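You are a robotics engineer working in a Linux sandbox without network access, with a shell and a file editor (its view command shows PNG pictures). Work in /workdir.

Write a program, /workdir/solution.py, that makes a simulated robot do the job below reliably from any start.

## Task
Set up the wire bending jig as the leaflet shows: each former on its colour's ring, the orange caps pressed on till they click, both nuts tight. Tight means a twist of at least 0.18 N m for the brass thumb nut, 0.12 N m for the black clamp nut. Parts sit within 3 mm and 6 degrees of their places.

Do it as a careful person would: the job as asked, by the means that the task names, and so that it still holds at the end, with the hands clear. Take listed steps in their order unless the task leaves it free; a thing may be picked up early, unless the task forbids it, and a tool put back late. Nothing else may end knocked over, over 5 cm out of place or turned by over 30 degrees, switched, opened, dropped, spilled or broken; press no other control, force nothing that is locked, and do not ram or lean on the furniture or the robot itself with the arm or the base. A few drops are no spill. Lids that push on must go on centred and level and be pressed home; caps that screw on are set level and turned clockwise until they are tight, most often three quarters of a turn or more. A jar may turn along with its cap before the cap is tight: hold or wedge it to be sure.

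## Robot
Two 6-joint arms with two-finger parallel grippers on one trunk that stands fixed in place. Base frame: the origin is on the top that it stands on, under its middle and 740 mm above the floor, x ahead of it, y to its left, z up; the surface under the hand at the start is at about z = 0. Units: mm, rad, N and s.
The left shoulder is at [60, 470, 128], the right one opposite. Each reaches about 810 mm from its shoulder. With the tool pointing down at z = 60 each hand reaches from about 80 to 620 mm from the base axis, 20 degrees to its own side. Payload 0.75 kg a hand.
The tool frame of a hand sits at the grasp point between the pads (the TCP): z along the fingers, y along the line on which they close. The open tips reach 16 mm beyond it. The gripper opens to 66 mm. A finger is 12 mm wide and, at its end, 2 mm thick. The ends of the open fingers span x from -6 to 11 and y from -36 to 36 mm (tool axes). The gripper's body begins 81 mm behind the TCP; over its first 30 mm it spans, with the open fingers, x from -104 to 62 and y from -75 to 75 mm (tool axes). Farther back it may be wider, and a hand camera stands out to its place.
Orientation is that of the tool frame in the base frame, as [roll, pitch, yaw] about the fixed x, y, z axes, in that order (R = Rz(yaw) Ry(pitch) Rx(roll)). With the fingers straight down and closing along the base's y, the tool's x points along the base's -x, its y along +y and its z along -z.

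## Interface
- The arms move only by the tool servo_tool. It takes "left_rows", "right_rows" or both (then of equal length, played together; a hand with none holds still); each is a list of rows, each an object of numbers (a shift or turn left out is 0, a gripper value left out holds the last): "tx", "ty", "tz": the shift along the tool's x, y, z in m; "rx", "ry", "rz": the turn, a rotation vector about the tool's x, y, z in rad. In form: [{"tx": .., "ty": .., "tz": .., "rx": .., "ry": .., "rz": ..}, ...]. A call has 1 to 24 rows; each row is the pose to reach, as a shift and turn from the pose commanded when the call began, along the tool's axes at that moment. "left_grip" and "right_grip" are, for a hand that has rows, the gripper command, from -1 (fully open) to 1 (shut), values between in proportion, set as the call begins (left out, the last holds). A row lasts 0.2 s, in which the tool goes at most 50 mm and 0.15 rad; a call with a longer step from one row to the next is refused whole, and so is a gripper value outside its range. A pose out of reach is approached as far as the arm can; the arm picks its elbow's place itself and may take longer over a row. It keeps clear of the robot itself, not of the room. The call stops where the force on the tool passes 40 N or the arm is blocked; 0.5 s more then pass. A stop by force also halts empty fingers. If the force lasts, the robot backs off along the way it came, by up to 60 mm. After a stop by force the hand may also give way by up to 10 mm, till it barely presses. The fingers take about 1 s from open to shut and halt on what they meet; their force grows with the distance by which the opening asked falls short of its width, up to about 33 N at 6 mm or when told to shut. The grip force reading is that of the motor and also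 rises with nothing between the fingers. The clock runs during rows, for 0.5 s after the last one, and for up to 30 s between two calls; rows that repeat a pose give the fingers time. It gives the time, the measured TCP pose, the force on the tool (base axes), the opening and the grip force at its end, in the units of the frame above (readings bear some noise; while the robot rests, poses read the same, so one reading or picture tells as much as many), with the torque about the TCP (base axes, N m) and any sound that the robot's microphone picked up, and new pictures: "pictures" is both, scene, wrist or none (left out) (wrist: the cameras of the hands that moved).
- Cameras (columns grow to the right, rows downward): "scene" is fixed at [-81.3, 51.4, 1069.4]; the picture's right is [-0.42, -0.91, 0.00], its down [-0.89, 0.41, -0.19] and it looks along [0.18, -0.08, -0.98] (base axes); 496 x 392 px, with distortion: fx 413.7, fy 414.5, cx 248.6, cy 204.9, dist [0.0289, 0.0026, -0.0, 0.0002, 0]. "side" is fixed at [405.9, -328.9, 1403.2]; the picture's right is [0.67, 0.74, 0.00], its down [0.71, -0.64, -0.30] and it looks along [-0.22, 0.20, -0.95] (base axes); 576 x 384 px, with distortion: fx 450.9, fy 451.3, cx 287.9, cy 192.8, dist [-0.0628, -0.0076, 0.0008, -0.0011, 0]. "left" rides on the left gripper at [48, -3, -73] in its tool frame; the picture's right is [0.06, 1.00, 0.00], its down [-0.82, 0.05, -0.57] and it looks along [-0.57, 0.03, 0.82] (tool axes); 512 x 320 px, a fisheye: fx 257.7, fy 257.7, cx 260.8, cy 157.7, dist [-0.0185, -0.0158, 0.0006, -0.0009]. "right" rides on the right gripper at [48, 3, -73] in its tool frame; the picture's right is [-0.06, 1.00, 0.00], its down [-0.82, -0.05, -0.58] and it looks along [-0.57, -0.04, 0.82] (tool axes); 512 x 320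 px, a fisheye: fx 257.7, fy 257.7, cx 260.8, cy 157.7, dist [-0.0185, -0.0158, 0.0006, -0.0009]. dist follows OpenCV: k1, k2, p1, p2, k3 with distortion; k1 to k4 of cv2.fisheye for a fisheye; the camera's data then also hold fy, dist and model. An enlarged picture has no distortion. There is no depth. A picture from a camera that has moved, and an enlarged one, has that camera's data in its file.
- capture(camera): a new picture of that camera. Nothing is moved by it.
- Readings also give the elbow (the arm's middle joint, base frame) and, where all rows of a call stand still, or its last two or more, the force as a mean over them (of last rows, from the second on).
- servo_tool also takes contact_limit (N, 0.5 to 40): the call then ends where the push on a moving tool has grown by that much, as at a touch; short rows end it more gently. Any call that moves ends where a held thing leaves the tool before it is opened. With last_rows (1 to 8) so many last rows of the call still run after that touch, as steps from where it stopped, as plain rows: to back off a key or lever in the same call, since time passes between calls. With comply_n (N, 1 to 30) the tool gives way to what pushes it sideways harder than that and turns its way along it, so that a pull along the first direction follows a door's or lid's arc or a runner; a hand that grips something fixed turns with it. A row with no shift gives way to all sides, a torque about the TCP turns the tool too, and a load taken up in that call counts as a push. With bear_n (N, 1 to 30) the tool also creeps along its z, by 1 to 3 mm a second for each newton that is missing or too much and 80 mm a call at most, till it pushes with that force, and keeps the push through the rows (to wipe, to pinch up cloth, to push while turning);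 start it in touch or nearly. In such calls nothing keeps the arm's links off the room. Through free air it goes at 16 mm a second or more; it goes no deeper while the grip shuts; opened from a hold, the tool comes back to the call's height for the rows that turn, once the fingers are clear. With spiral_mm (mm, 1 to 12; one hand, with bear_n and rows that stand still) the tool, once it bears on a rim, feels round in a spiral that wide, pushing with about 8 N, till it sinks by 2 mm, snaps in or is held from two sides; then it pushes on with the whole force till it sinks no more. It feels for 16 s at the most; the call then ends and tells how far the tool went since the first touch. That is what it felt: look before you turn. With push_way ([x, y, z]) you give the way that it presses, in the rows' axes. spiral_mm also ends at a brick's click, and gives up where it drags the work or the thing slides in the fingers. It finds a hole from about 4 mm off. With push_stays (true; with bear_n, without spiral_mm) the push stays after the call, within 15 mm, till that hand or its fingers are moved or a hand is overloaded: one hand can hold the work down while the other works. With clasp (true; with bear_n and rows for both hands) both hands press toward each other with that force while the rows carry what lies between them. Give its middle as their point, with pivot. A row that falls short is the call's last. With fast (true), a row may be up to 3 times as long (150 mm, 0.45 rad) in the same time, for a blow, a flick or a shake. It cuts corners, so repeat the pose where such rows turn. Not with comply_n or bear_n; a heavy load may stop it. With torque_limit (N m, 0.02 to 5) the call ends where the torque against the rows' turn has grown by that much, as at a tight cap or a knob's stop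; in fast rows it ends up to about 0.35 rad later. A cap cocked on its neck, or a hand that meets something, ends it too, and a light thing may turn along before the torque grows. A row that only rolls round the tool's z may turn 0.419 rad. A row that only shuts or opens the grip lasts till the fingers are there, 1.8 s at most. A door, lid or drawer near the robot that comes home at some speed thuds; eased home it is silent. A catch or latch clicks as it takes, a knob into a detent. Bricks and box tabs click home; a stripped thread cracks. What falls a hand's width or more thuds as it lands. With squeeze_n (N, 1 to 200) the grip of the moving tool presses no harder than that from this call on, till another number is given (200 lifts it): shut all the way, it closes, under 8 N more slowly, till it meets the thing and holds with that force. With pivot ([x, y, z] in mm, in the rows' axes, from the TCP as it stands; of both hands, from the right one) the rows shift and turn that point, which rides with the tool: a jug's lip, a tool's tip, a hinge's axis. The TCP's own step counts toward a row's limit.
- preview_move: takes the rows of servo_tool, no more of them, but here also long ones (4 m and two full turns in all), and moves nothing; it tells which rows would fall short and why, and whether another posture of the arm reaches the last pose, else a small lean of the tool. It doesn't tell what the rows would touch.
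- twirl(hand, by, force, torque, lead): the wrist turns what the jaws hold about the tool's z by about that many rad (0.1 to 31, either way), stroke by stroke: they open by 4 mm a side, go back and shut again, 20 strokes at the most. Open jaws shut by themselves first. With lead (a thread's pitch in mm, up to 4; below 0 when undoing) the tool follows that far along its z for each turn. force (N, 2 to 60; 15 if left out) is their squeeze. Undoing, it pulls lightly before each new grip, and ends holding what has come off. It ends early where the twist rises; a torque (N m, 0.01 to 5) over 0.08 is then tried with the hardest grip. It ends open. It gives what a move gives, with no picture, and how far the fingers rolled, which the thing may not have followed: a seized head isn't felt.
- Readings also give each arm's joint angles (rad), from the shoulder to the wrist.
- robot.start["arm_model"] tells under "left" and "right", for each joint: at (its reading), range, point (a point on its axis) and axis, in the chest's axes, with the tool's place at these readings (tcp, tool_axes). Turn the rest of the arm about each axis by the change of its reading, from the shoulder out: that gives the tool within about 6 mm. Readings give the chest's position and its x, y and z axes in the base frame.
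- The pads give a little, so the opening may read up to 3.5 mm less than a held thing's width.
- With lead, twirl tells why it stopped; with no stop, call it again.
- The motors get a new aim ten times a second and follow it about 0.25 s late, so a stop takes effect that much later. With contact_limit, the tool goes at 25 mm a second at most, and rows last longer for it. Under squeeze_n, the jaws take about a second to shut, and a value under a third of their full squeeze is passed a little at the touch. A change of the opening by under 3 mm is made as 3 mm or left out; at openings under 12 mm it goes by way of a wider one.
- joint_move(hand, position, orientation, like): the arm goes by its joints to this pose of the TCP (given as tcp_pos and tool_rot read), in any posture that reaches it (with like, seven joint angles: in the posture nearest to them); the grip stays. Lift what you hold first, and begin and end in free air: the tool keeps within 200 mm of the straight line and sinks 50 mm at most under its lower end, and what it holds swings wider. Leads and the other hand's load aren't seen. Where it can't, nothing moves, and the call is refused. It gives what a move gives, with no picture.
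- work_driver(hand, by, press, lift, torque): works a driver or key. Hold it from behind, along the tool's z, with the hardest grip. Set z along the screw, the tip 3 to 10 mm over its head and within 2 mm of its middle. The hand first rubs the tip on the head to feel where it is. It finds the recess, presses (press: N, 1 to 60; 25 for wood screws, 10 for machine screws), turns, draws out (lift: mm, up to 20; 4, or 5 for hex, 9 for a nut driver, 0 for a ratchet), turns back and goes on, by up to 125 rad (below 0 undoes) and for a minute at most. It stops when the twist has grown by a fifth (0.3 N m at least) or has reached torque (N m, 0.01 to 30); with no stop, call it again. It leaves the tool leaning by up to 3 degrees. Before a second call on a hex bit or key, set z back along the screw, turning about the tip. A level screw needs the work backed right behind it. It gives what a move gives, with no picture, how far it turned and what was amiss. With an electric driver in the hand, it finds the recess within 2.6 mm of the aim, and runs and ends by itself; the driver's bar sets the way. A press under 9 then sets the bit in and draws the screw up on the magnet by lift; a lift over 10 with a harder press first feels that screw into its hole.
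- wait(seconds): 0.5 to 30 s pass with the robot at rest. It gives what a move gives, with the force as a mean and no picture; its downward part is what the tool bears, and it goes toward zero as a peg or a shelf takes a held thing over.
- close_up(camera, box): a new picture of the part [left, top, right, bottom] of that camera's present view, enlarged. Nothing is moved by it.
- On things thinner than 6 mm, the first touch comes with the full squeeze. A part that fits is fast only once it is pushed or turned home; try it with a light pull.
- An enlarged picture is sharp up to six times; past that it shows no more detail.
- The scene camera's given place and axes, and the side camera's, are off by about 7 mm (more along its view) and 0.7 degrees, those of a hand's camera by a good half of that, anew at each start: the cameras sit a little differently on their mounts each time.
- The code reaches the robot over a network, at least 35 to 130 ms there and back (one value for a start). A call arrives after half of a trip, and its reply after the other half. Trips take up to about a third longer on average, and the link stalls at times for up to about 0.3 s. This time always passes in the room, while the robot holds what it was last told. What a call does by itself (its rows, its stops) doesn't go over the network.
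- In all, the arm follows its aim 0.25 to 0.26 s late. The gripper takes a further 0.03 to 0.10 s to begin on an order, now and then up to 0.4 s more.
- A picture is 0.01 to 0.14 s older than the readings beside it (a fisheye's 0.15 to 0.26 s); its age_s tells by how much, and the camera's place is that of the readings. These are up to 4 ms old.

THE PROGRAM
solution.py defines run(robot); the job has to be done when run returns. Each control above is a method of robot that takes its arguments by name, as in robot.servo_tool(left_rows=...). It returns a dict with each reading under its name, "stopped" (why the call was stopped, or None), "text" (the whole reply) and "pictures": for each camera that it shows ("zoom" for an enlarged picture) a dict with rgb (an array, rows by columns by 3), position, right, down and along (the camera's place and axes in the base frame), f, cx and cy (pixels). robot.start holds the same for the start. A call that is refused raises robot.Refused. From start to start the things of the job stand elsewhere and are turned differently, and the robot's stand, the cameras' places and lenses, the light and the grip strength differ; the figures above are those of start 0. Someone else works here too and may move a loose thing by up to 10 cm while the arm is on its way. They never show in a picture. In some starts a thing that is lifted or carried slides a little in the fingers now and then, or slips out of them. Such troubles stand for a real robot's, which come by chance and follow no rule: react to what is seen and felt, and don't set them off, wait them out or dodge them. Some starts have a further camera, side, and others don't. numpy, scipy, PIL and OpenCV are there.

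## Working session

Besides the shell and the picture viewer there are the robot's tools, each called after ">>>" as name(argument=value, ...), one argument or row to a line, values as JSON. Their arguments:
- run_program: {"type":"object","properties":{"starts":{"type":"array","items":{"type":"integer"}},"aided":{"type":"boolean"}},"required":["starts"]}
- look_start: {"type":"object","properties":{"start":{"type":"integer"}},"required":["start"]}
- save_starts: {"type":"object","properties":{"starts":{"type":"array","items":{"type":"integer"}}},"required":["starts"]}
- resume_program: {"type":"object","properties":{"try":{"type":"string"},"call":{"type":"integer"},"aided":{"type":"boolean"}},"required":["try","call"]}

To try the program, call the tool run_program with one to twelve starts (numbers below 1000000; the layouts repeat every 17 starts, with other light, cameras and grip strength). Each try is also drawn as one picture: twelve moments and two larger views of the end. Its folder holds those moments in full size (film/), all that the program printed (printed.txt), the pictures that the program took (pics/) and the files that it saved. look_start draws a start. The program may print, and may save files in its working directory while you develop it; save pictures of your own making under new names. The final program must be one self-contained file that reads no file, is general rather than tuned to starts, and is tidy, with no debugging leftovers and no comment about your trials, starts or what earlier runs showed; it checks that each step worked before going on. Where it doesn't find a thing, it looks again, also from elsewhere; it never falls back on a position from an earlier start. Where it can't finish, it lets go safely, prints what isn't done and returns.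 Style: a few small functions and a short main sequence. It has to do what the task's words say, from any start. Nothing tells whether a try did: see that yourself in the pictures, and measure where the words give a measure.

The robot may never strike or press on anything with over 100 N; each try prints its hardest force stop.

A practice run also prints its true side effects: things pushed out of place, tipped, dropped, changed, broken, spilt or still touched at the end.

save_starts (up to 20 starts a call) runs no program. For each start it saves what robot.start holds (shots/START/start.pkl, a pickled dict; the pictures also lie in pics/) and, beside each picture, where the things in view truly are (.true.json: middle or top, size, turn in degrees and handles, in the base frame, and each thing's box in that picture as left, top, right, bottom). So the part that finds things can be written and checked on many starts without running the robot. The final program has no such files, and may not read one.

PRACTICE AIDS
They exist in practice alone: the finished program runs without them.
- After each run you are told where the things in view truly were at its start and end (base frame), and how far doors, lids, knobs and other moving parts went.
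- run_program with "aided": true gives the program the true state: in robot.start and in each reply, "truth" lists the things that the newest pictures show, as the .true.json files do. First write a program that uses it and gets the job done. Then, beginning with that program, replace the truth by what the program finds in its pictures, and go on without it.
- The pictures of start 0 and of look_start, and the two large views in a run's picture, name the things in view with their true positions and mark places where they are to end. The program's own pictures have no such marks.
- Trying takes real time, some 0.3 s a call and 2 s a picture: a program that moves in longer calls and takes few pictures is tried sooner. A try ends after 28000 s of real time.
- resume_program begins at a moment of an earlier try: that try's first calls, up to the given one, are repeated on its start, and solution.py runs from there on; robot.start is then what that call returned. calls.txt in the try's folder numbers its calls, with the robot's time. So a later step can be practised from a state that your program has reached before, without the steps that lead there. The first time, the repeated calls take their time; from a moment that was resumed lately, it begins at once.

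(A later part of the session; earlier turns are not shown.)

View /workdir/dev/v.png

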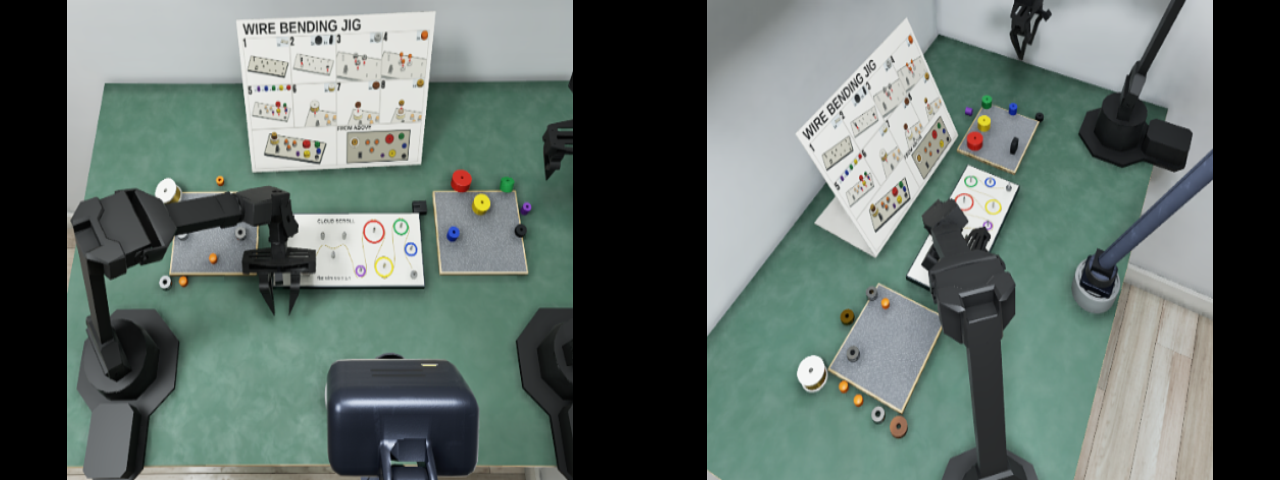

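```bash
cd /workdir && wc -l src/*.py && cat src/a_base.py src/b_sight.py
```

```text
  113 src/a_base.py
  224 src/b_sight.py
  228 src/c_parts.py
  192 src/d_arm.py
  217 src/e_plan.py
   76 src/f_start.py
  110 src/g_find.py
  260 src/h_job.py
 1420 total
"""Sets up the wire bending jig in the leaflet's order.

Lengths are in mm and angles in rad. Poses are 4 x 4 matrices in the bench frame, whose origin lies
on the table under the middle of the jig plate. Each arm learns where its hand and camera truly are
from its views of the plate; parts are found by fitting their shapes to the hand cameras' pictures.
"""
import re
from dataclasses import dataclass, field
from functools import cached_property, lru_cache
from itertools import product

import cv2
import numpy as np
from numpy.linalg import inv, norm
from scipy import ndimage
from scipy.interpolate import CubicSpline
from scipy.spatial.transform import Rotation

# ---------------------------------------------------------------- geometry

X, Y, Z = np.eye(3)


class Setback(Exception):
    """A step did not work and has to be tried anew."""


def unit(v):
    return v / np.maximum(norm(v, axis=-1, keepdims=True), 1e-9)


def dot(a, b):
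    return (a * b).sum(-1)


def angle(a, b):
    return np.arccos(np.clip(dot(unit(a), unit(b)), -1, 1))


def heading(a):
    return np.stack([np.cos(a), np.sin(a), np.zeros_like(a)], -1)


def frame(origin=(0, 0, 0), axes=np.eye(3)):
    origin = np.asarray(origin, float)
    pose = np.zeros(np.broadcast_shapes(origin.shape[:-1], axes.shape[:-2]) + (4, 4))
    pose[..., :3, :3], pose[..., :3, 3], pose[..., 3, 3] = axes, origin, 1
    return pose


def turn(vector):
    """The pose that turns by a rotation vector."""
    vector = np.array(vector, float)
    return frame(axes=Rotation.from_rotvec(vector.reshape(-1, 3)).as_matrix().reshape(vector.shape + (3,)))


def to_pose(step):
    """The pose for six numbers: a shift and a rotation vector."""
    return frame(step[..., :3]) @ turn(step[..., 3:])


def to_step(pose):
    vector = Rotation.from_matrix(pose[..., :3, :3].reshape(-1, 3, 3)).as_rotvec()
    return np.concatenate([pose[..., :3, 3], vector.reshape(pose.shape[:-2] + (3,))], -1)


def rotate(pose, vectors):
    return vectors @ np.swapaxes(pose[..., :3, :3], -1, -2)


def apply(pose, points):
    return rotate(pose, points) + (pose[..., None, :3, 3] if pose.ndim > 2 else pose[:3, 3])


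def spin(angles, axis=Z):
    return turn(np.multiply.outer(angles, axis))


def circle(count):
    return np.arange(count) * 2 * np.pi / count


def downward(place, yaw, pitch=0.0, roll=0.0):
    """A tool pose with the fingers down and the camera looking ahead along the yaw."""
    return frame(place) @ spin(yaw) @ spin(np.pi + pitch, Y) @ spin(roll, X)


def robust_step(slopes, misses, scales, prior, pull, weights=1.0):
    """Solves slopes @ step = misses despite outliers; the prior draws the step toward pull."""
    step = np.zeros((slopes.shape[-1], 1))
    for scale in scales:
        trust = weights / (1 + (((slopes @ step)[..., 0] - misses) / scale) ** 2) ** 2
        weighted = np.swapaxes(slopes * trust[..., None], -1, -2)
        information = weighted @ slopes
        step = np.linalg.solve(information + prior, weighted @ misses[..., None] + prior @ pull[..., None])
    return step[..., 0], information


# ---------------------------------------------------------------- the jig and its parts

SHEET, MAT_HEIGHT = 15.0, 10.0
MAT_HALF = np.array([90.0, 100.0])
SHEET_HALF = np.array([75.3, 170.3])
RINGS = {"red": (36, -62, 23.2), "green": (46, -126, 15.7), "blue": (-2, -146, 12.7),
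         "yellow": (-38, -82, 19.2), "purple": (-46, -28, 9.7)}
AXLES = [(24, 8), (-16, 33), (24, 58)]
SPINDLE, STUD, SOCKET = (28, 130), (-56, -148), (-40, 98)
PRINTED_WIRE = [[(6.5, 149.1), (-9.8, 141.2), (-25.4, 132.1), (-33.4, 123.2), (-38.7, 112.4)],
                [(-25.9, 82), (-16.4, 74.6), (-0.8, 66), (4.3, 62.6), (8, 57.8), (7.7, 52.2), (1.9, 40.9),
                 (0.1, 35.2), (0.8, 29.7), (6.3, 18.1), (8.3, 12.6), (7.5, 7.2), (2.8, 2.9), (-8.7, -2.5),
                 (-31, -10.3)]]


# ---------------------------------------------------------------- pictures

TIP = np.array([2.6, 0.0, 16.0])
FINGER_END = np.array([(8.66, 7.15, -16), (5, 1.43, 0), (5, -0.07, 0), (-5, -0.07, 0), (-10.38, 1.38, -16)])
FINGER_OUTLINE = np.array([(-28, 3.5, -66), (-5.5, -0.4, 0.5), (5.3, -0.4, 0.5), (5.3, 1.9, 0.5), (15, 16, -40),
                           (24, 15, -52), (25, 27, -53), (10, 45, -80), (-20, 5, -90)])


def both_fingers(points, gap):
    """Points given from one fingertip, as they lie on each finger in the tool frame."""
    return [(points + TIP + gap / 2 * Y) * [1, side, 1] for side in (1, -1)]


def along_line(corners, fractions):
    return np.concatenate([a + np.outer(fractions, b - a) for a, b in zip(corners, corners[1:])])


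def sample(image, pixels):
    """The image's values at an array of pixel places."""
    flat = np.float32(pixels).reshape(-1, 2)
    padded = np.resize(flat, (len(flat) // 512 + 1, 512, 2))
    values = cv2.remap(image, padded, None, cv2.INTER_LINEAR, borderMode=cv2.BORDER_REPLICATE)
    return values.reshape((-1,) + image.shape[2:])[:len(flat)].reshape(pixels.shape[:-1] + image.shape[2:])


class Shot:
    """A hand camera's picture, with the camera's pose."""

    def __init__(self, data, tool, mount, gap, white):
        self.data, self.pose, self.mount, self.gap = data, tool @ mount, mount, gap
        self.rgb = np.float32(data["rgb"] / (255 * white))
        self.fisheye = data.get("model") == "fisheye"
        self.middle = np.array([data["cx"], data["cy"]])

    @property
    def tool(self):
        return self.pose @ inv(self.mount)

    def pixels(self, points):
        """Where points given in the camera's frame show."""
        if self.fisheye:
            off = norm(points[..., :2], axis=-1) + 1e-9
            bearing = np.minimum(np.arctan2(off, points[..., 2]), 1.5)
            scale = bearing * np.polyval([*self.data["dist"][::-1], 1], bearing ** 2) / off
        else:
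            scale = 1 / np.maximum(points[..., 2], 1)
        return self.middle + self.data["f"] * scale[..., None] * points[..., :2]

    def project(self, points):
        return self.pixels(apply(inv(self.pose), points))

    @cached_property
    def clear(self):
        """1 where the view is blocked neither by the fingers nor by the picture's rim."""
        mask = np.zeros(self.rgb.shape[:2], np.float32)
        mask[3:-3, 3:-3] = 1
        if self.fisheye:
            mask *= cv2.circle(np.zeros_like(mask), tuple(map(int, self.middle)), 250, 1, -1)
        for outline in both_fingers(FINGER_OUTLINE, self.gap):
            points = along_line(np.vstack([outline, outline[:1]]), np.arange(8) / 8)
            cv2.fillPoly(mask, [np.int32(self.pixels(apply(inv(self.mount), points)))], 0)
        return cv2.erode(mask, np.ones((5, 5)))

    @cached_property
    def smooth(self):
        return cv2.GaussianBlur(self.rgb, (0, 0), 0.6 if self.fisheye else 1.0)

    @cached_property
    def hsv(self):
        hue, saturation, value = cv2.split(cv2.cvtColor(self.smooth, cv2.COLOR_RGB2HSV))
        return (hue + 40) % 360 - 40, saturation * value / (value + 0.05), value

    def likeness(self, colour):
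        """From 0 to 1, how well each pixel lies in these ranges of hue, saturation and value."""
        return np.prod([np.clip(0.5 + np.minimum(channel - low, high - channel) / blur, 0, 1)
                        for channel, (low, high), blur in zip(self.hsv, colour, (8, 0.1, 0.2))], 0)

    def shows(self, pixels):
        return sample(self.clear, pixels) > 0.9

    def covered(self, bodies):
        """1 where one of these clouds of points hides the view."""
        mask = np.zeros_like(self.clear)
        for points in bodies:
            cv2.fillConvexPoly(mask, cv2.convexHull(np.int32(self.project(points))), 1)
        return cv2.dilate(mask, np.ones((5, 5)))

    def across(self, pose, points, tangents):
        """For edge points of a body at a pose: pixels, edge normals and their response to a move of the body."""
        moved = inv(self.pose) @ pose @ to_pose(np.vstack([np.zeros(6), 1e-4 * np.eye(6)]))
        pixels = self.pixels(apply(moved, points))
        normals = unit(self.pixels(apply(moved[0], points + 0.1 * tangents)) - pixels[0])[:, ::-1] * [1, -1]
        return pixels[0], normals, dot(pixels[1:] - pixels[0], normals).T / 1e-4


def profiles(image, pixels, normals, offsets):
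    """The image's values across each edge point, averaged a little along the edge."""
    lines = pixels[:, None] + offsets[:, None] * normals[:, None]
    return sum(sample(image, lines + side * normals[:, None, ::-1] * [1, -1]) for side in (-1.2, 0, 1.2)) / 3


def peaks(response, offsets):
    """The offset and height of each row's peak; a peak at the row's end has no height."""
    rows, best = np.arange(len(response)), response.argmax(1)
    inner = np.clip(best, 1, len(offsets) - 2)
    before, at, after = (response[rows, inner + k] for k in (-1, 0, 1))
    shift = np.clip(0.5 * (before - after) / np.minimum(before - 2 * at + after, -1e-9), -1, 1)
    return offsets[inner] + shift * (offsets[1] - offsets[0]), at * (best == inner)


def brightening(image, pixels, normals, reach, lines=False):
    """The offset and strength of the steepest rise (for lines: the deepest dip) across each edge point."""
    offsets = np.arange(-reach - 3, reach + 3.01, 0.5)
    values = profiles(image, pixels, normals, offsets)
    response = np.where(np.reshape(lines, (-1, 1)), 7.5 * ndimage.gaussian_filter1d(values, 2.5, order=2),
                        2 * ndimage.gaussian_filter1d(values, 1.5, order=1))
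    return peaks(response[:, 6:-6], offsets[6:-6])


@lru_cache
def sheet_marks():
    """Points on the sheet's border (sort 0), rings (1) and printed wire (2), with their tangents."""
    marks = []
    for out in (X, -X, Y, -Y):
        side = np.cross(Z, out)
        reach, length = abs(out[:2]) @ SHEET_HALF, abs(side[:2]) @ SHEET_HALF
        marks += [(reach * out + s * side, side, 0) for s in np.arange(3 - length, length - 2, 3)]
    for x, y, radius in RINGS.values():
        for out, side in product(heading(np.arange(0, 2 * np.pi, 3 / radius)), (1, -1)):
            marks.append(([x, y, 0] + (radius + 2.1 * side) * out, side * np.cross(out, Z), 1))
    for wire in PRINTED_WIRE:
        run = np.r_[0, np.cumsum(norm(np.diff(wire, axis=0), axis=1))]
        curve = CubicSpline(run, np.c_[wire, 0 * run])
        marks += [(curve(s), unit(curve(s, 1)), 2) for s in np.arange(0, run[-1], 2)]
    points, tangents, sorts = map(np.array, zip(*marks))
    return points + SHEET * Z, tangents, sorts


def track_plate(shot, reaches, doubt, cover=None):
    """Corrects the shot's pose by the plate's print. Returns the covariance of the tool's pose, or None."""
    points, tangents, sorts = sheet_marks()
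    image = shot.rgb.min(2) / np.percentile(shot.rgb.min(2), 95)
    visible = shot.clear if cover is None else shot.clear * (1 - cover)
    tool = believed = shot.tool
    nearness = np.minimum(170 / norm(points - shot.pose[:3, 3], axis=1), 1) ** np.where(sorts == 0, 5, 1)
    points, tangents = apply(inv(tool), points), rotate(inv(tool), tangents)
    prior = np.diag(np.repeat([0.3, 60], 3) ** 2) / doubt ** 2
    for reach in reaches:
        pixels, normals, slopes = shot.across(tool, points, tangents)
        misses, strength = brightening(image, pixels, normals, reach, sorts == 2)
        seen = (sample(visible, pixels) > 0.9) & ((sorts == 0) | (reach < 10))
        used = seen & (strength > 0.025) & (sample(visible, pixels + misses[:, None] * normals) > 0.9)
        step, information = robust_step(slopes[used], misses[used], np.geomspace(reach, max(0.3, reach / 12), 7),
                                        prior, to_step(inv(tool) @ believed), nearness[used])
        tool = tool @ to_pose(step)
    agreeing = (abs(slopes @ step - misses)[used] < 0.8).sum()
    if agreeing < max(70, 0.45 * seen.sum()):
        return None
    shot.pose = believed @ inv(tool) @ shot.pose
    return 0.5 ** 2 * inv(information + 1e-6 * np.eye(6))


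def table_grid(low, high, pitch, height):
    xs, ys = (np.arange(a, b, pitch) for a, b in zip(low, high))
    return np.stack(np.broadcast_arrays(xs[:, None], ys, float(height)), -1)


def from_above(shots, images, grid):
    """The pictures laid onto a level grid and averaged, the steeper views counting for more."""
    total, weights = 0, 1e-9
    for shot, image in zip(shots, images):
        pixels = shot.project(grid)
        weight = shot.shows(pixels) * unit(shot.pose[:3, 3] - grid)[..., 2] ** 6
        total, weights = total + weight * sample(image, pixels), weights + weight
    return total / weights, weights > 0.02


def spot(view, grid, half, yaws):
    """The pose of the rectangle inside which a view from above is most positive, and round which most negative."""
    cells, yaws = table_grid((-220, -220), (221, 221), grid[1, 0, 0] - grid[0, 0, 0], 0), np.radians(yaws)
    outside = ((abs(rotate(turn(-yaw * Z), cells)[..., :2]) - half).max(-1) for yaw in yaws)
    matches = np.array([cv2.filter2D(view, -1, np.interp(out, (-2, 2, 12, 16), (1, -1, -1, 0)),
                                     borderType=cv2.BORDER_CONSTANT) for out in outside])
    k, i, j = np.unravel_index(matches.argmax(), matches.shape)
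    return frame(grid[i, j] * [1, 1, 0]) @ turn(yaws[k] * Z)


def spot_plate(shot):
    """The plate's rough pose in the base frame: where a bright sheet of its size lies on darker ground."""
    grid = table_grid((-120, -500), (680, 500), 4, SHEET)
    light = np.clip(shot.rgb.min(2) / np.percentile(shot.rgb.min(2), 95), 0.35, 0.75) - 0.55
    return spot(sample(light * shot.clear, shot.project(grid)), grid, SHEET_HALF, range(-30, 31, 3))


def sheet_colour(shot):
    """The tint that the white sheet has in this camera."""
    pixels = shot.project(table_grid(-SHEET_HALF + 5, SHEET_HALF - 4, 5, SHEET))
    colours = sample(np.float32(shot.data["rgb"]), pixels)[shot.shows(pixels)]
    colours = colours[colours.max(1) <= max(245, np.percentile(colours.max(1), 30))]
    return np.median(colours / (colours.mean(1, keepdims=True) + 1e-6), 0)


def fit_mount(shots):
    """The camera's pose in the tool frame, from the outline of the fingertips; None if it doesn't show."""
    change = np.eye(4)
    prior = np.diag(np.repeat([0.05, 1500], 3) ** 2)
    for reach in (60, 50, 35, 20, 10, 5, 3, 3):
        found = []
        for shot in shots:
            image = np.log(shot.rgb.mean(2) + 0.15)
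            for outline, side in zip(both_fingers(FINGER_END, shot.gap), (1, -1)):
                long_edges = np.repeat([True, False, True, True], 12)
                points = along_line(outline, np.linspace(0.12, 0.88, 12))[long_edges]
                tangents = side * np.repeat(unit(outline[:-1] - outline[1:]), 12, 0)[long_edges]
                pixels, normals, slopes = shot.across(shot.tool @ change, points, tangents)
                misses, strength = brightening(image, pixels, normals, reach)
                found.append(np.c_[slopes, misses][strength > 0.03])
        found = np.vstack(found)
        step, _ = robust_step(found[:, :6], found[:, 6], np.geomspace(reach, reach / 4, 6), prior, -to_step(change))
        change = change @ to_pose(step)
    agreeing = (abs(found[:, :6] @ step - found[:, 6]) < 1.5).sum()
    return inv(change) @ shots[0].mount if agreeing > 40 * len(shots) else None
```

```bash
cd /workdir && cat src/c_parts.py src/d_arm.py
```

```text
# ---------------------------------------------------------------- finding parts

SMOOTH, CREASE, GROOVE, HOLE, OUTLINE = range(5)
EDGE_WORTH = np.array([0, 0.7, 0.6, 1.0, 1.0])
ANY, GREY = (-99, 999), (-1, 0.14)
BLACK, TABLE_COLOUR = (ANY, GREY, (-1, 0.42)), ((115, 180), (0.12, 0.4), ANY)


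def ring(radius, z, first, second, out, sort, count):
    """Edge points round the axis. The two faces' normals and the way out are given as (outward, upward)."""
    return [(radius * way + z * Z, np.cross(Z, way), *(r * way + up * Z for r, up in (first, second, out)), sort)
            for way in heading(np.arange(count) * 2 * np.pi / count)]


def turned(profile, holes, bevel, groove=0.0):
    """The edges of a round part, from its profile going up and its holes' rims, all as (radius, z)."""
    corners = np.array([(0, profile[0][1]), *profile, (0, profile[-1][1])], float)
    normals = unit(np.diff(corners, axis=0))[:, ::-1] * [1, -1]
    edges = [edge for r, z in holes for edge in ring(r, z, (0, z), (0, z), (-1, 0), HOLE, 16)]
    for corner, below, above in zip(profile, normals, normals[1:]):
        out, sort = below + above, CREASE if below @ above < 0.72 else SMOOTH
        edges += ring(*(corner - bevel * (1 - below @ above) * out), below, above, out, sort, 32)
    radius, ways = corners[:, 0].max(), heading(np.arange(33) * np.pi / 16)
    low, high = corners[corners[:, 0] == radius, 1]
    edges += [(radius * unit(a + b) + z * Z, Z, a, b, a + b, SMOOTH)
              for a, b in zip(ways, ways[1:]) for z in np.linspace(low + 1.5, high - 1.5, 6) if abs(z) >= groove]
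    for z in (groove, -groove) if groove else ():
        edges += ring(radius, z, (1, 0), (1, 0), (0, -z), GROOVE, 20)
    return [np.array(column) for column in zip(*edges)]


def slotted(half, bevel=0.3):
    """The edges of a block with a slot in its top."""
    edges = []
    for (a, b, along), s, t in product(((X, Y, Z), (Y, Z, X), (Z, X, Y)), (1, -1), (1, -1)):
        edges += [((s * a + t * b + f * along) * (half - bevel), along, s * a, t * b, s * a + t * b, CREASE)
                  for f in np.linspace(-0.8, 0.8, 2 * round(along @ half / 4))]
    for s, t, f in product((1, -1), (1, -1), np.linspace(0.2, 0.85, 4)):
        edges.append((s * X + (t * Y + f * Z) * half, Z, t * Y, t * Y, -s * X, HOLE))
        edges.append((s * X + (t * f * Y + Z) * half, Y, Z, Z, -s * X, HOLE))
    return [np.array(column) for column in zip(*edges)]


@dataclass(eq=False)
class Kind:
    """A sort of part. Its frame lies in its middle, with z pointing up once it is in place.

    It is laid out on one side of the plate. Level is how high it sits over the sheet, pin the top of what takes it.
    A nut has the pitch of its thread and the torque at which it is tight.
    """
    name: str
    side: int
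    colour: tuple
    edges: list
    seats: list
    level: float
    pin: float
    pitch: float = 0.0
    torque: float = 0.0

    @cached_property
    def half(self):
        return self.edges[0].max(0)

    def seated(self, seat):
        return frame([*seat, SHEET + 0.6 + self.level + self.half[2]])

    def width(self, holds):
        """Its width between the fingers."""
        return 2 * (self.half[abs(holds[..., :3, 1]).argmax(-1)])


def former(colour, radius, hue, saturation):
    return Kind(colour + " former", -1, (hue, (saturation, 2), ANY),
                turned([(radius, -10), (radius, 10)], [(3.2, 10), (4.8, -10)], 0.25), [RINGS[colour][:2]], 0, 16)


CLAMP_NUT = Kind("black clamp nut", -1, BLACK,
                 turned([(8, -7.5), (12.1, -5), (12.1, 7.5)], [(3.2, 7.5), (3.2, -7.5)], 0), [STUD], 5.3, 21, 1.0, 0.12)
GUIDE = Kind("slotted wire guide", -1, BLACK, slotted(np.array([13, 7, 16])), [SOCKET], 0, 9)
ROLLER = Kind("steel roller", 1, (ANY, GREY, ANY),
              turned([(12.4, -7), (13, -6), (13, 6), (12.4, 7)], [(5.25, 7), (5.25, -7)], 0, 2), AXLES, 0, 23)
CAP = Kind("orange axle cap", 1, ((10, 39), (0.55, 2), ANY),
           turned([(8.9, -7.5), (8.9, 4.1), (4.4, 7.5)], [(3.2, -6.8)], 0.2), AXLES, 15, 23)
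FORMERS = [former("purple", 9.5, (250, 295), 0.25), former("blue", 12.5, (210, 246), 0.3),
           former("green", 15.5, (118, 155), 0.37), former("yellow", 19, (43, 66), 0.45), former("red", 23, (-12, 13), 0.35)]
SPOOL = Kind("gold wire spool", 1, (ANY, GREY, (0.25, 2)),
             turned([(27, -15), (27, 15)], [(4.5, 15), (4.5, -15)], 0, 12.5), [SPINDLE], 0, 54)
DISC = Kind("brown brake disc", 1, ((8, 29), (0.22, 0.66), ANY),
            turned([(17, -5), (17, 5)], [(4.5, 5), (4.5, -5)], 0), [SPINDLE], 30, 54)
THUMB_NUT = Kind("brass thumb nut", 1, ((31, 75), (0.48, 2), ANY),
                 turned([(9, -7.5), (14.6, -3), (14.6, 7.5)], [(4.15, 7.5), (4.15, -7.5)], 0), [SPINDLE], 39.8, 54, 1.25, 0.18)
THREAD_TURNS = 6
KINDS = [CLAMP_NUT, GUIDE, ROLLER, CAP, *FORMERS, SPOOL, DISC, THUMB_NUT]


@dataclass(eq=False)
class Part:
    kind: Kind
    pose: np.ndarray
    score: float = 0.0
    inspected: bool = False
    placed: bool = False

    @property
    def place(self):
        return self.pose[:3, 3]

    @property
    def points(self):
        return apply(self.pose, self.kind.edges[0])


def seek_edges(kind, shot, image, poses, reach):
    """For each pose and edge point: its response to a move, how far off its edge is seen, how clearly, and its worth."""
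    points, tangents, first, second, outs, sorts = kind.edges
    sight = apply(inv(poses), shot.pose[None, :3, 3]) - points
    facing, also = dot(sight, first) > 0, dot(sight, second) > 0
    sorts = np.where(facing != also, OUTLINE, sorts * facing * ((sorts != GROOVE) | (reach < 2.2)))
    which, edge = np.nonzero(sorts)
    sight, sort = unit(sight[which, edge]), sorts[which, edge]
    normals = np.cross(sight, tangents[edge])
    squareness = np.minimum(4 * np.minimum(dot(sight, first[edge]), dot(sight, second[edge])), 1)
    worth = EDGE_WORTH[sort] * norm(normals, axis=1) * np.where(sort == OUTLINE, 1, squareness)
    normals = unit(normals * dot(normals, outs[edge])[:, None])
    levers, normals = rotate(poses[which], np.stack([points[edge], normals], 1)).swapaxes(0, 1)
    pixels, beside = shot.project(poses[which, :3, 3] + levers + np.array([0 * normals, normals]))
    offsets = np.linspace(-1.35, 1.35, 23) * reach
    values = sample(image, pixels[:, None] + offsets[:, None] * (beside - pixels)[:, None])
    inner, outer, within, beyond = values[:, 1:-3, :3], values[:, 3:-1, :3], values[:, :-4, 3], values[:, 4:, 3]
    change = (outer - inner) / ((outer + inner) @ np.float32([0.015] * 3) + 0.02)[..., None]
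    sort, grey = sort[:, None], kind.colour[1] == GREY
    contrast = abs(change) @ np.float32([1 / 3] * 3)
    fitting = within * np.where(sort == OUTLINE, 1 - (0.15 if grey else 0.7) * beyond, np.where(sort == CREASE, beyond, 1))
    found = np.zeros(sorts.shape + (9,))
    found[which, edge] = np.c_[normals, np.cross(levers, normals), np.transpose(peaks(fitting * contrast / (1 + contrast) / (1 + 0.4 * (offsets[2:-2] / reach) ** 2), offsets[2:-2])),
                               worth * shot.shows(pixels)]
    return found


def fit(kind, shots, poses, stages, spread, slack, lenience=0.0):
    """Draws guessed poses onto a part's edges, keeping fewer at each stage. Returns the poses and scores, best first.

    A guess may be off by spread (three shifts, three turns), and each picture by slack against the others.
    """
    images = [np.dstack([shot.smooth, np.maximum(shot.likeness(kind.colour), lenience) * shot.clear]) for shot in shots]
    prior = np.diag(np.r_[spread, [slack] * 3 * len(shots)] ** -2.0)
    moved = np.zeros((len(poses), len(prior)))
    for reach, keep in stages:
        shifts = moved[:, 6:].reshape(len(poses), -1, 3).swapaxes(0, 1)
        found = np.stack([seek_edges(kind, shot, image, frame(shift) @ poses, reach)
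                          for shot, image, shift in zip(shots, images, shifts)], 1)
        own = (np.eye(len(shots))[:, None, :, None] * found[..., None, :3]).reshape(found.shape[:3] + (-1,))
        found = np.concatenate([found[..., 6:], found[..., :6], own], -1).reshape(len(poses), -1, 3 + len(prior))
        found = np.take_along_axis(found, np.argsort(-found[..., 2:3], 1)[:, :(found[..., 2] > 0).sum(1).max() + 1], 1)
        misses, clearness, worth, slopes = found[..., 0], found[..., 1], found[..., 2], found[..., 3:]
        step, _ = robust_step(slopes, misses, reach * np.array([1.5, 0.8, 0.5, 0.35]), prior, -moved, worth * (clearness * 3 / reach) ** 2)
        near = np.exp(-((dot(slopes, step[:, None]) - misses) / (0.3 * reach)) ** 2)
        scores = dot(worth, clearness * near) / np.sqrt(60 * len(shots) * (worth.sum(1) + 5))
        poses = frame(poses[:, :3, 3] + step[:, :3], (turn(step[:, 3:6]) @ poses)[:, :3, :3])
        best = np.argsort(-scores)[:keep]
        poses, scores, moved = poses[best], scores[best], (moved + step)[best]
    return poses, scores


def depth(kind, poses):
    """How far the part reaches down from its middle."""
    return -(poses[..., 2, :3] @ kind.edges[0].T).min(-1)


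def attitudes(kind, tilts):
    """Ways in which a part may be turned, about 30 degrees apart."""
    leans = [tilt * way for tilt in np.radians(tilts) for way in heading(np.arange(0, 6.2, 0.55 / max(np.sin(tilt), 0.01)))]
    spins = np.arange(0, np.pi, np.pi / 6 if kind is GUIDE else np.pi)
    return (turn(leans)[:, None] @ turn(np.outer(spins, Z))).reshape(-1, 4, 4)


def guesses(kind, place, turns, grounds):
    """Poses in which a part may lie about there, on ground of one of these heights."""
    upright = turns[turns[:, 2, 2] > 0.99]
    poses = np.concatenate([turns, *(frame(5 * way) @ upright for way in heading(np.arange(5) * 1.26))])
    poses = frame([*place[:2], 0] + depth(kind, poses)[:, None] * Z) @ poses
    return np.concatenate([frame(height * Z) @ poses for height in grounds])


def glimpse(kind, shots, place, grounds):
    """The rough pose of a part that may lie about there, and how well it matches these wide views."""
    rim = place + norm(kind.half) * heading(np.arange(6) * 1.05)
    shots = sorted(shots, key=lambda shot: norm(shot.pose[:3, 3] - place) - 40 * shot.shows(shot.project(rim)).sum())
    shots = [shot for shot in shots if shot.shows(shot.project(place))][:3] or shots[:1]
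    turns = attitudes(kind, (0, 30, 90, 180) if kind is CAP else (0, 30, 90))
    poses, scores = fit(kind, shots, guesses(kind, place, turns, grounds), ((6, 16), (4.5, 6), (3.5, 3), (3, 1)), [6, 6, 4, 0.3, 0.3, 0.3], 1.2)
    return poses[0], scores[0]


def locate(kind, shots, place, grounds):
    """The pose of a part that lies about there, and how well it matches these close views."""
    turns, spread = attitudes(kind, range(0, 181, 30)), np.array([10, 10, 10, 1, 1, 1])
    poses, _ = fit(kind, shots, guesses(kind, place, turns, grounds), ((7, 40), (5, 20), (3.5, 10), (2.5, 5)), spread / 2, 0.7)
    poses = np.concatenate([poses, frame(poses[0, :3, 3]) @ turns])
    poses, _ = fit(kind, shots, poses, ((3.5, 30), (2.5, 12), (2, 4)), spread / 5, 0.7)
    flipped = frame(np.outer([-3, 0, 3], Z)) @ turn(np.pi * X)
    poses = np.concatenate([poses, poses[0] @ flipped])
    poses, scores = fit(kind, shots, poses, ((2, 7), (1.5, 7), (1.2, 7)), spread / 5, 0.7)
    reversible = kind in (ROLLER, SPOOL, DISC) and poses[0, 2, 2] < 0
    return poses[0] @ turn(np.pi * X * reversible), scores[0]


def likely_places(kind, shots, grid, free, bare):
    """Where on the free ground a patch of the part's colour and size shows; for a roller, its dark hole."""
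    grid = grid + (19 if kind is ROLLER else 5 + 1.4 * kind.half[2]) * Z
    if kind.colour[1] != GREY:
        view, seen = from_above(shots, [shot.likeness(kind.colour) for shot in shots], grid)
    elif kind is SPOOL:
        view, seen = from_above(shots, [np.log(shot.smooth.min(2) + 0.1) for shot in shots], grid)
    else:
        view, seen = from_above(shots, [-np.log(shot.hsv[2] + 0.1) for shot in shots], grid)
    if kind.colour == BLACK:
        view += 0.5 * bare * from_above(shots, [1 - shot.likeness(TABLE_COLOUR) for shot in shots], grid * [1, 1, 0] + 12 * Z)[0]
    weight, size = 1.0 * (seen & free), (5 if kind is ROLLER else kind.half[0]) / (grid[1, 0, 0] - grid[0, 0, 0])
    patch = ndimage.gaussian_filter(view * weight, size / 2) / (ndimage.gaussian_filter(weight, size / 2) + 1e-6)
    patch = np.where(weight, patch, np.median(patch[weight > 0]))
    around = [ndimage.shift(patch, 1.8 * size * way[:2], order=0, mode="nearest") for way in heading(np.arange(16) * np.pi / 8)]
    salience = (patch - np.percentile(around, 80, axis=0)) * weight
    tops = (salience == ndimage.maximum_filter(salience, 9)) & (salience > 0.1)
    return grid[tops][np.argsort(-salience[tops])[:9]]

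# ---------------------------------------------------------------- the arms

JOINT_LOW = np.array([-2.2, -0.8, 0.3, -2.2, 0.35, -2.95])
JOINT_HIGH = np.array([2.2, 1.36, 2.8, 2.2, 2.12, 2.95])
FRICTION = np.array([5.3, 8.8, 6.2, 1.6, 1.5, 4.1]) / 1000
ERROR_SPREAD = np.r_[[0.05] * 6, 0.03, 0.03, 0.02, 0.02, 25, 25, 8, 0.015, 0.015, 0.05, [0.7] * 3, [0.005] * 3]
UNMODELLED = np.diag(np.repeat([0.45, 0.0025], 3) ** 2)
OPEN = 66.0


class Arm:
    """One arm with its camera. Its joints are reckoned from the tool's pose as the motors read it."""

    def __init__(self, robot, name):
        self.robot, self.name, self.side = robot, name, 1 if name == "left" else -1
        model = robot.start["arm_model"][name]
        links = np.array([*np.array(model["point"])[[1, 3, 5]], model["tcp"]])
        self.shoulder = links[0] + robot.start["chest position"]
        self.lengths = norm(np.diff(links, axis=0), axis=1)
        self.base = frame(self.shoulder)
        self.errors, self.views, self.rest = np.zeros(len(ERROR_SPREAD)), [], np.zeros(6)
        self.white, self.heard = np.ones(3), ""
        self.read(robot.start)
        self.aim = self.joints
        camera = robot.start["pictures"][name]
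        axes = Rotation.from_matrix(np.c_[camera["right"], camera["down"], camera["along"]]).as_matrix()
        self.mount = inv(self.forward(self.joints)) @ frame(camera["position"] - self.shoulder, axes)

    def read(self, reply):
        axes = Rotation.from_euler("xyz", reply[self.name + "_tool_rot"]).as_matrix()
        self.joints = self.backward(frame(reply[self.name + "_tcp_pos"] - self.shoulder, axes))
        self.gap, self.reply = reply[self.name + "_finger_gap"], reply
        self.heard += reply.get("heard", "")
        return reply

    def elbow_and_wrist(self, q):
        out, upper, fore = heading(q[..., 0]), q[..., 1:2], q[..., 1:2] + q[..., 2:3]
        elbow = self.lengths[0] * (out * np.sin(upper) + Z * np.cos(upper))
        return elbow, elbow + self.lengths[1] * (out * np.sin(fore) + Z * np.cos(fore))

    def forward(self, q):
        """The tool's pose from the shoulder, for an arm without errors."""
        pose = frame(self.elbow_and_wrist(q)[1]) @ turn(q[..., :1] * Z) @ turn((q[..., 1:2] + q[..., 2:3]) * Y)
        return pose @ turn(q[..., 3:4] * Z) @ turn(q[..., 4:5] * Y) @ turn(q[..., 5:] * Z) @ frame(self.lengths[2] * Z)

    def backward(self, pose):
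        upper, fore, hand = self.lengths
        wrist = pose[..., :3, 3] - hand * pose[..., :3, 2]
        swing = np.arctan2(wrist[..., 1], wrist[..., 0])
        bend = np.arccos(np.clip((dot(wrist, wrist) - upper ** 2 - fore ** 2) / (2 * upper * fore), -1, 1))
        lean = angle(wrist, Z) - np.arctan2(fore * np.sin(bend), upper + fore * np.cos(bend))
        r = turn(-(lean + bend)[..., None] * Y) @ turn(-swing[..., None] * Z) @ pose
        return np.stack([swing, lean, bend, np.arctan2(r[..., 1, 2], r[..., 0, 2]), angle(r[..., :3, 2], Z),
                         np.arctan2(r[..., 2, 1], -r[..., 2, 0])], -1)

    def bent(self, q, errors):
        """What the joints are truly off by: their offsets and their sag under the arm's weight."""
        upper, fore = np.sin(q[..., 1]), np.sin(q[..., 1] + q[..., 2])
        pitch = np.cos(q[..., 1] + q[..., 2]) * np.sin(q[..., 4]) + fore * np.cos(q[..., 3]) * np.cos(q[..., 4])
        load = np.stack([upper + 0.55 * fore, fore, -fore * np.sin(q[..., 3]) * np.sin(q[..., 4]), pitch], -1)
        return errors[..., :6] + (errors[..., 6:10] * load) @ np.eye(6)[1:5]

    def modelled(self, q, errors):
        arm = self.forward(q + self.bent(q, errors))
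        return self.base @ to_pose(errors[..., 10:16]) @ arm @ to_pose(errors[..., 16:])

    def unexplained(self, q):
        """What the model missed at the latest view of the plate; it fades away from that posture."""
        near = np.exp(-(norm(q - self.views[-1][0], axis=-1) / 0.5) ** 4) if self.views else 0 * q[..., 0]
        return to_pose(near[..., None] * self.rest)

    def pose_at(self, q):
        return self.modelled(q, self.errors) @ self.unexplained(q)

    @property
    def pose(self):
        return self.pose_at(self.joints)

    def joints_for(self, pose, roll=0.0):
        """The posture for a pose, with the last joint within half a turn of roll."""
        target = inv(self.base @ to_pose(self.errors[10:16])) @ pose
        q = self.backward(target)
        for _ in range(2):
            q = self.backward(target @ inv(to_pose(self.errors[16:]) @ self.unexplained(q))) - self.bent(q, self.errors)
        q[..., 5] = roll + (q[..., 5] - roll + np.pi) % (2 * np.pi) - np.pi
        return q

    @property
    def foot(self):
        return apply(self.base, self.errors[10:13])

    def drawn_in(self, pose):
        """The pose, moved toward the arm's foot till the elbow is well bent."""
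        while self.joints_for(pose)[2] < 0.7:
            pose = frame(10 * unit(self.foot - pose[:3, 3]) * [1, 1, 0]) @ pose
        return pose

    def learn(self, pose, covariance):
        """Fits the arm's errors anew, now that the tool has been seen at this pose."""
        self.views.append((self.joints, pose, inv(np.linalg.cholesky(covariance + UNMODELLED))))
        q, seen, weights = map(np.array, zip(*self.views[:12], *self.views[12:][-40:]))
        nudges = np.vstack([0 * ERROR_SPREAD, 1e-3 * np.diag(ERROR_SPREAD)])
        for _ in range(3 if len(q) < 6 else 1):
            misses = to_step(inv(self.modelled(q, (self.errors + nudges)[:, None])) @ seen)
            misses = (weights @ misses[..., None]).reshape(len(nudges), -1)
            step, _ = robust_step((misses[0] - misses[1:]).T / 1e-3, misses[0], (1e3, 6, 6), np.eye(len(ERROR_SPREAD)),
                                  -self.errors / ERROR_SPREAD)
            self.errors = self.errors + step * ERROR_SPREAD
        miss = to_step(inv(self.modelled(self.joints, self.errors)) @ pose)
        self.rest = UNMODELLED @ np.linalg.solve(covariance + UNMODELLED, miss)

    def look(self, place=None, width=0.0):
        """The camera's whole view, or an enlarged one that is about that wide around a place."""
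        if place is None:
            data = self.robot.capture(camera=self.name)["pictures"][self.name]
        else:
            whole = Shot(self.robot.start["pictures"][self.name], self.pose, self.mount, self.gap, self.white)
            half = int(np.clip(whole.data["f"] * np.arctan(width / 2 / norm(place - whole.pose[:3, 3])), 28, 158))
            u, v = np.clip(whole.project(place), half, np.array(whole.rgb.shape[1::-1]) - half).astype(int).tolist()
            data = self.robot.close_up(camera=self.name, box=[u - half, v - half, u + half, v + half])["pictures"]["zoom"]
        return Shot(data, self.pose, self.mount, self.gap, self.white)

    def rows(self, postures):
        steps = to_step(inv(self.forward(self.aim)) @ self.forward(np.array(postures))) / np.repeat([1000, 1], 3)
        return {self.name + "_rows": [dict(zip(("tx", "ty", "tz", "rx", "ry", "rz"), step)) for step in steps.tolist()]}

    def play(self, path, gap=None, **limit):
        """Commands a run of joint postures, one a row."""
        grip = {} if gap is None else {self.name + "_grip": float(np.clip(1 - 2 * gap / OPEN, -1, 1))}
        for postures in np.array_split(path, -(-len(path) // 24)):
            stopped = self.read(self.robot.servo_tool(**self.rows(postures), **grip, **limit))["stopped"]
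            self.aim = self.joints if stopped else postures[-1]
            if stopped and "torque grew" not in stopped:
                raise Setback(f"the {self.name} arm was {stopped}")

    def paced(self, corners, speed):
        """Rows along a line of postures, eased in and out, at about that many mm a row."""
        fine = np.vstack([along_line(np.array(corners), np.arange(6) / 6), corners[-1]])
        poses = self.forward(fine)
        steps = to_step(inv(poses[:-1]) @ poses[1:])
        run = np.r_[0, np.cumsum(np.maximum(norm(steps[:, :3], axis=1) / speed, norm(steps[:, 3:], axis=1) / 0.115))]
        pace = np.r_[0.5, np.ones(max(int(np.ceil(run[-1] - 1)), 0)), 0.5]
        return [np.array([np.interp(s, run, joint) for joint in fine.T]) for s in np.cumsum(pace) / pace.sum() * run[-1]]

    def follow(self, corners, speed, gap=None):
        """Moves along a line of postures, leading each joint by its friction so that it ends on its aim."""
        path = np.array(self.paced([self.joints, *corners], speed))
        led = path + FRICTION * np.clip(np.diff([self.joints, *path], axis=0) / 0.001, -1, 1)
        self.play([*led, led[-1], led[-1], path[-1]], gap)

    def anchor(self):
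        """In free air, takes what the joints lag behind their aim for an offset of the command."""
        self.aim = self.joints - np.clip(0.7 * (self.joints - self.aim), -0.004, 0.004)

    def line(self, pose, speed=14.0):
        """Moves the tool straight to a pose; where it is held up, it pushes with about 1 N for each mm."""
        start = self.pose
        steps = np.outer(np.arange(1, 5) / 4, to_step(inv(start) @ pose))
        self.follow(self.joints_for(start @ to_pose(steps), self.joints[5]), speed)

    def route(self, pose, height):
        """The postures on the way to a pose, at no less than this height."""
        way, heights = (self.joints, self.joints_for(pose)), np.maximum([self.pose[2, 3], pose[2, 3]], height)
        for count in (2, 22):
            way = np.linspace(*way, count)
            poses = self.pose_at(way)
            poses[:, 2, 3] = np.linspace(*heights, count)
            way = np.clip(self.joints_for(poses, way[:, 5]), JOINT_LOW - 0.05, JOINT_HIGH + 0.05)
        return way

    def allows(self, above, pose):
        """Whether the robot lets the tool come down to these two poses, near as they may be to its own body."""
        postures = [*self.route(above, 150)[::3], *self.joints_for(np.array([above, pose]))]
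        short = self.robot.preview_move(**self.rows(postures)).get(self.name + " hand would fall short", "")
        return all(int(row) < len(postures) - 1 for row in re.findall(r"\d+", short.split("(")[0]))

    def miss(self, pose):
        """How far the fingertips are from where this pose has them."""
        return apply(self.pose, TIP) - apply(pose, TIP)

    def settle(self, pose, tolerance):
        """Works the tool onto a pose against the joints' friction. Returns whether it got near."""
        for _ in range(6):
            if norm(self.miss(pose) * [1, 1, 0.5]) < tolerance or norm(self.miss(pose)) > 5:
                break
            self.anchor()
            self.line(pose)
        return norm(self.miss(pose)) < 3

    def grip(self, gap):
        self.play([self.joints] * 4, gap)
```

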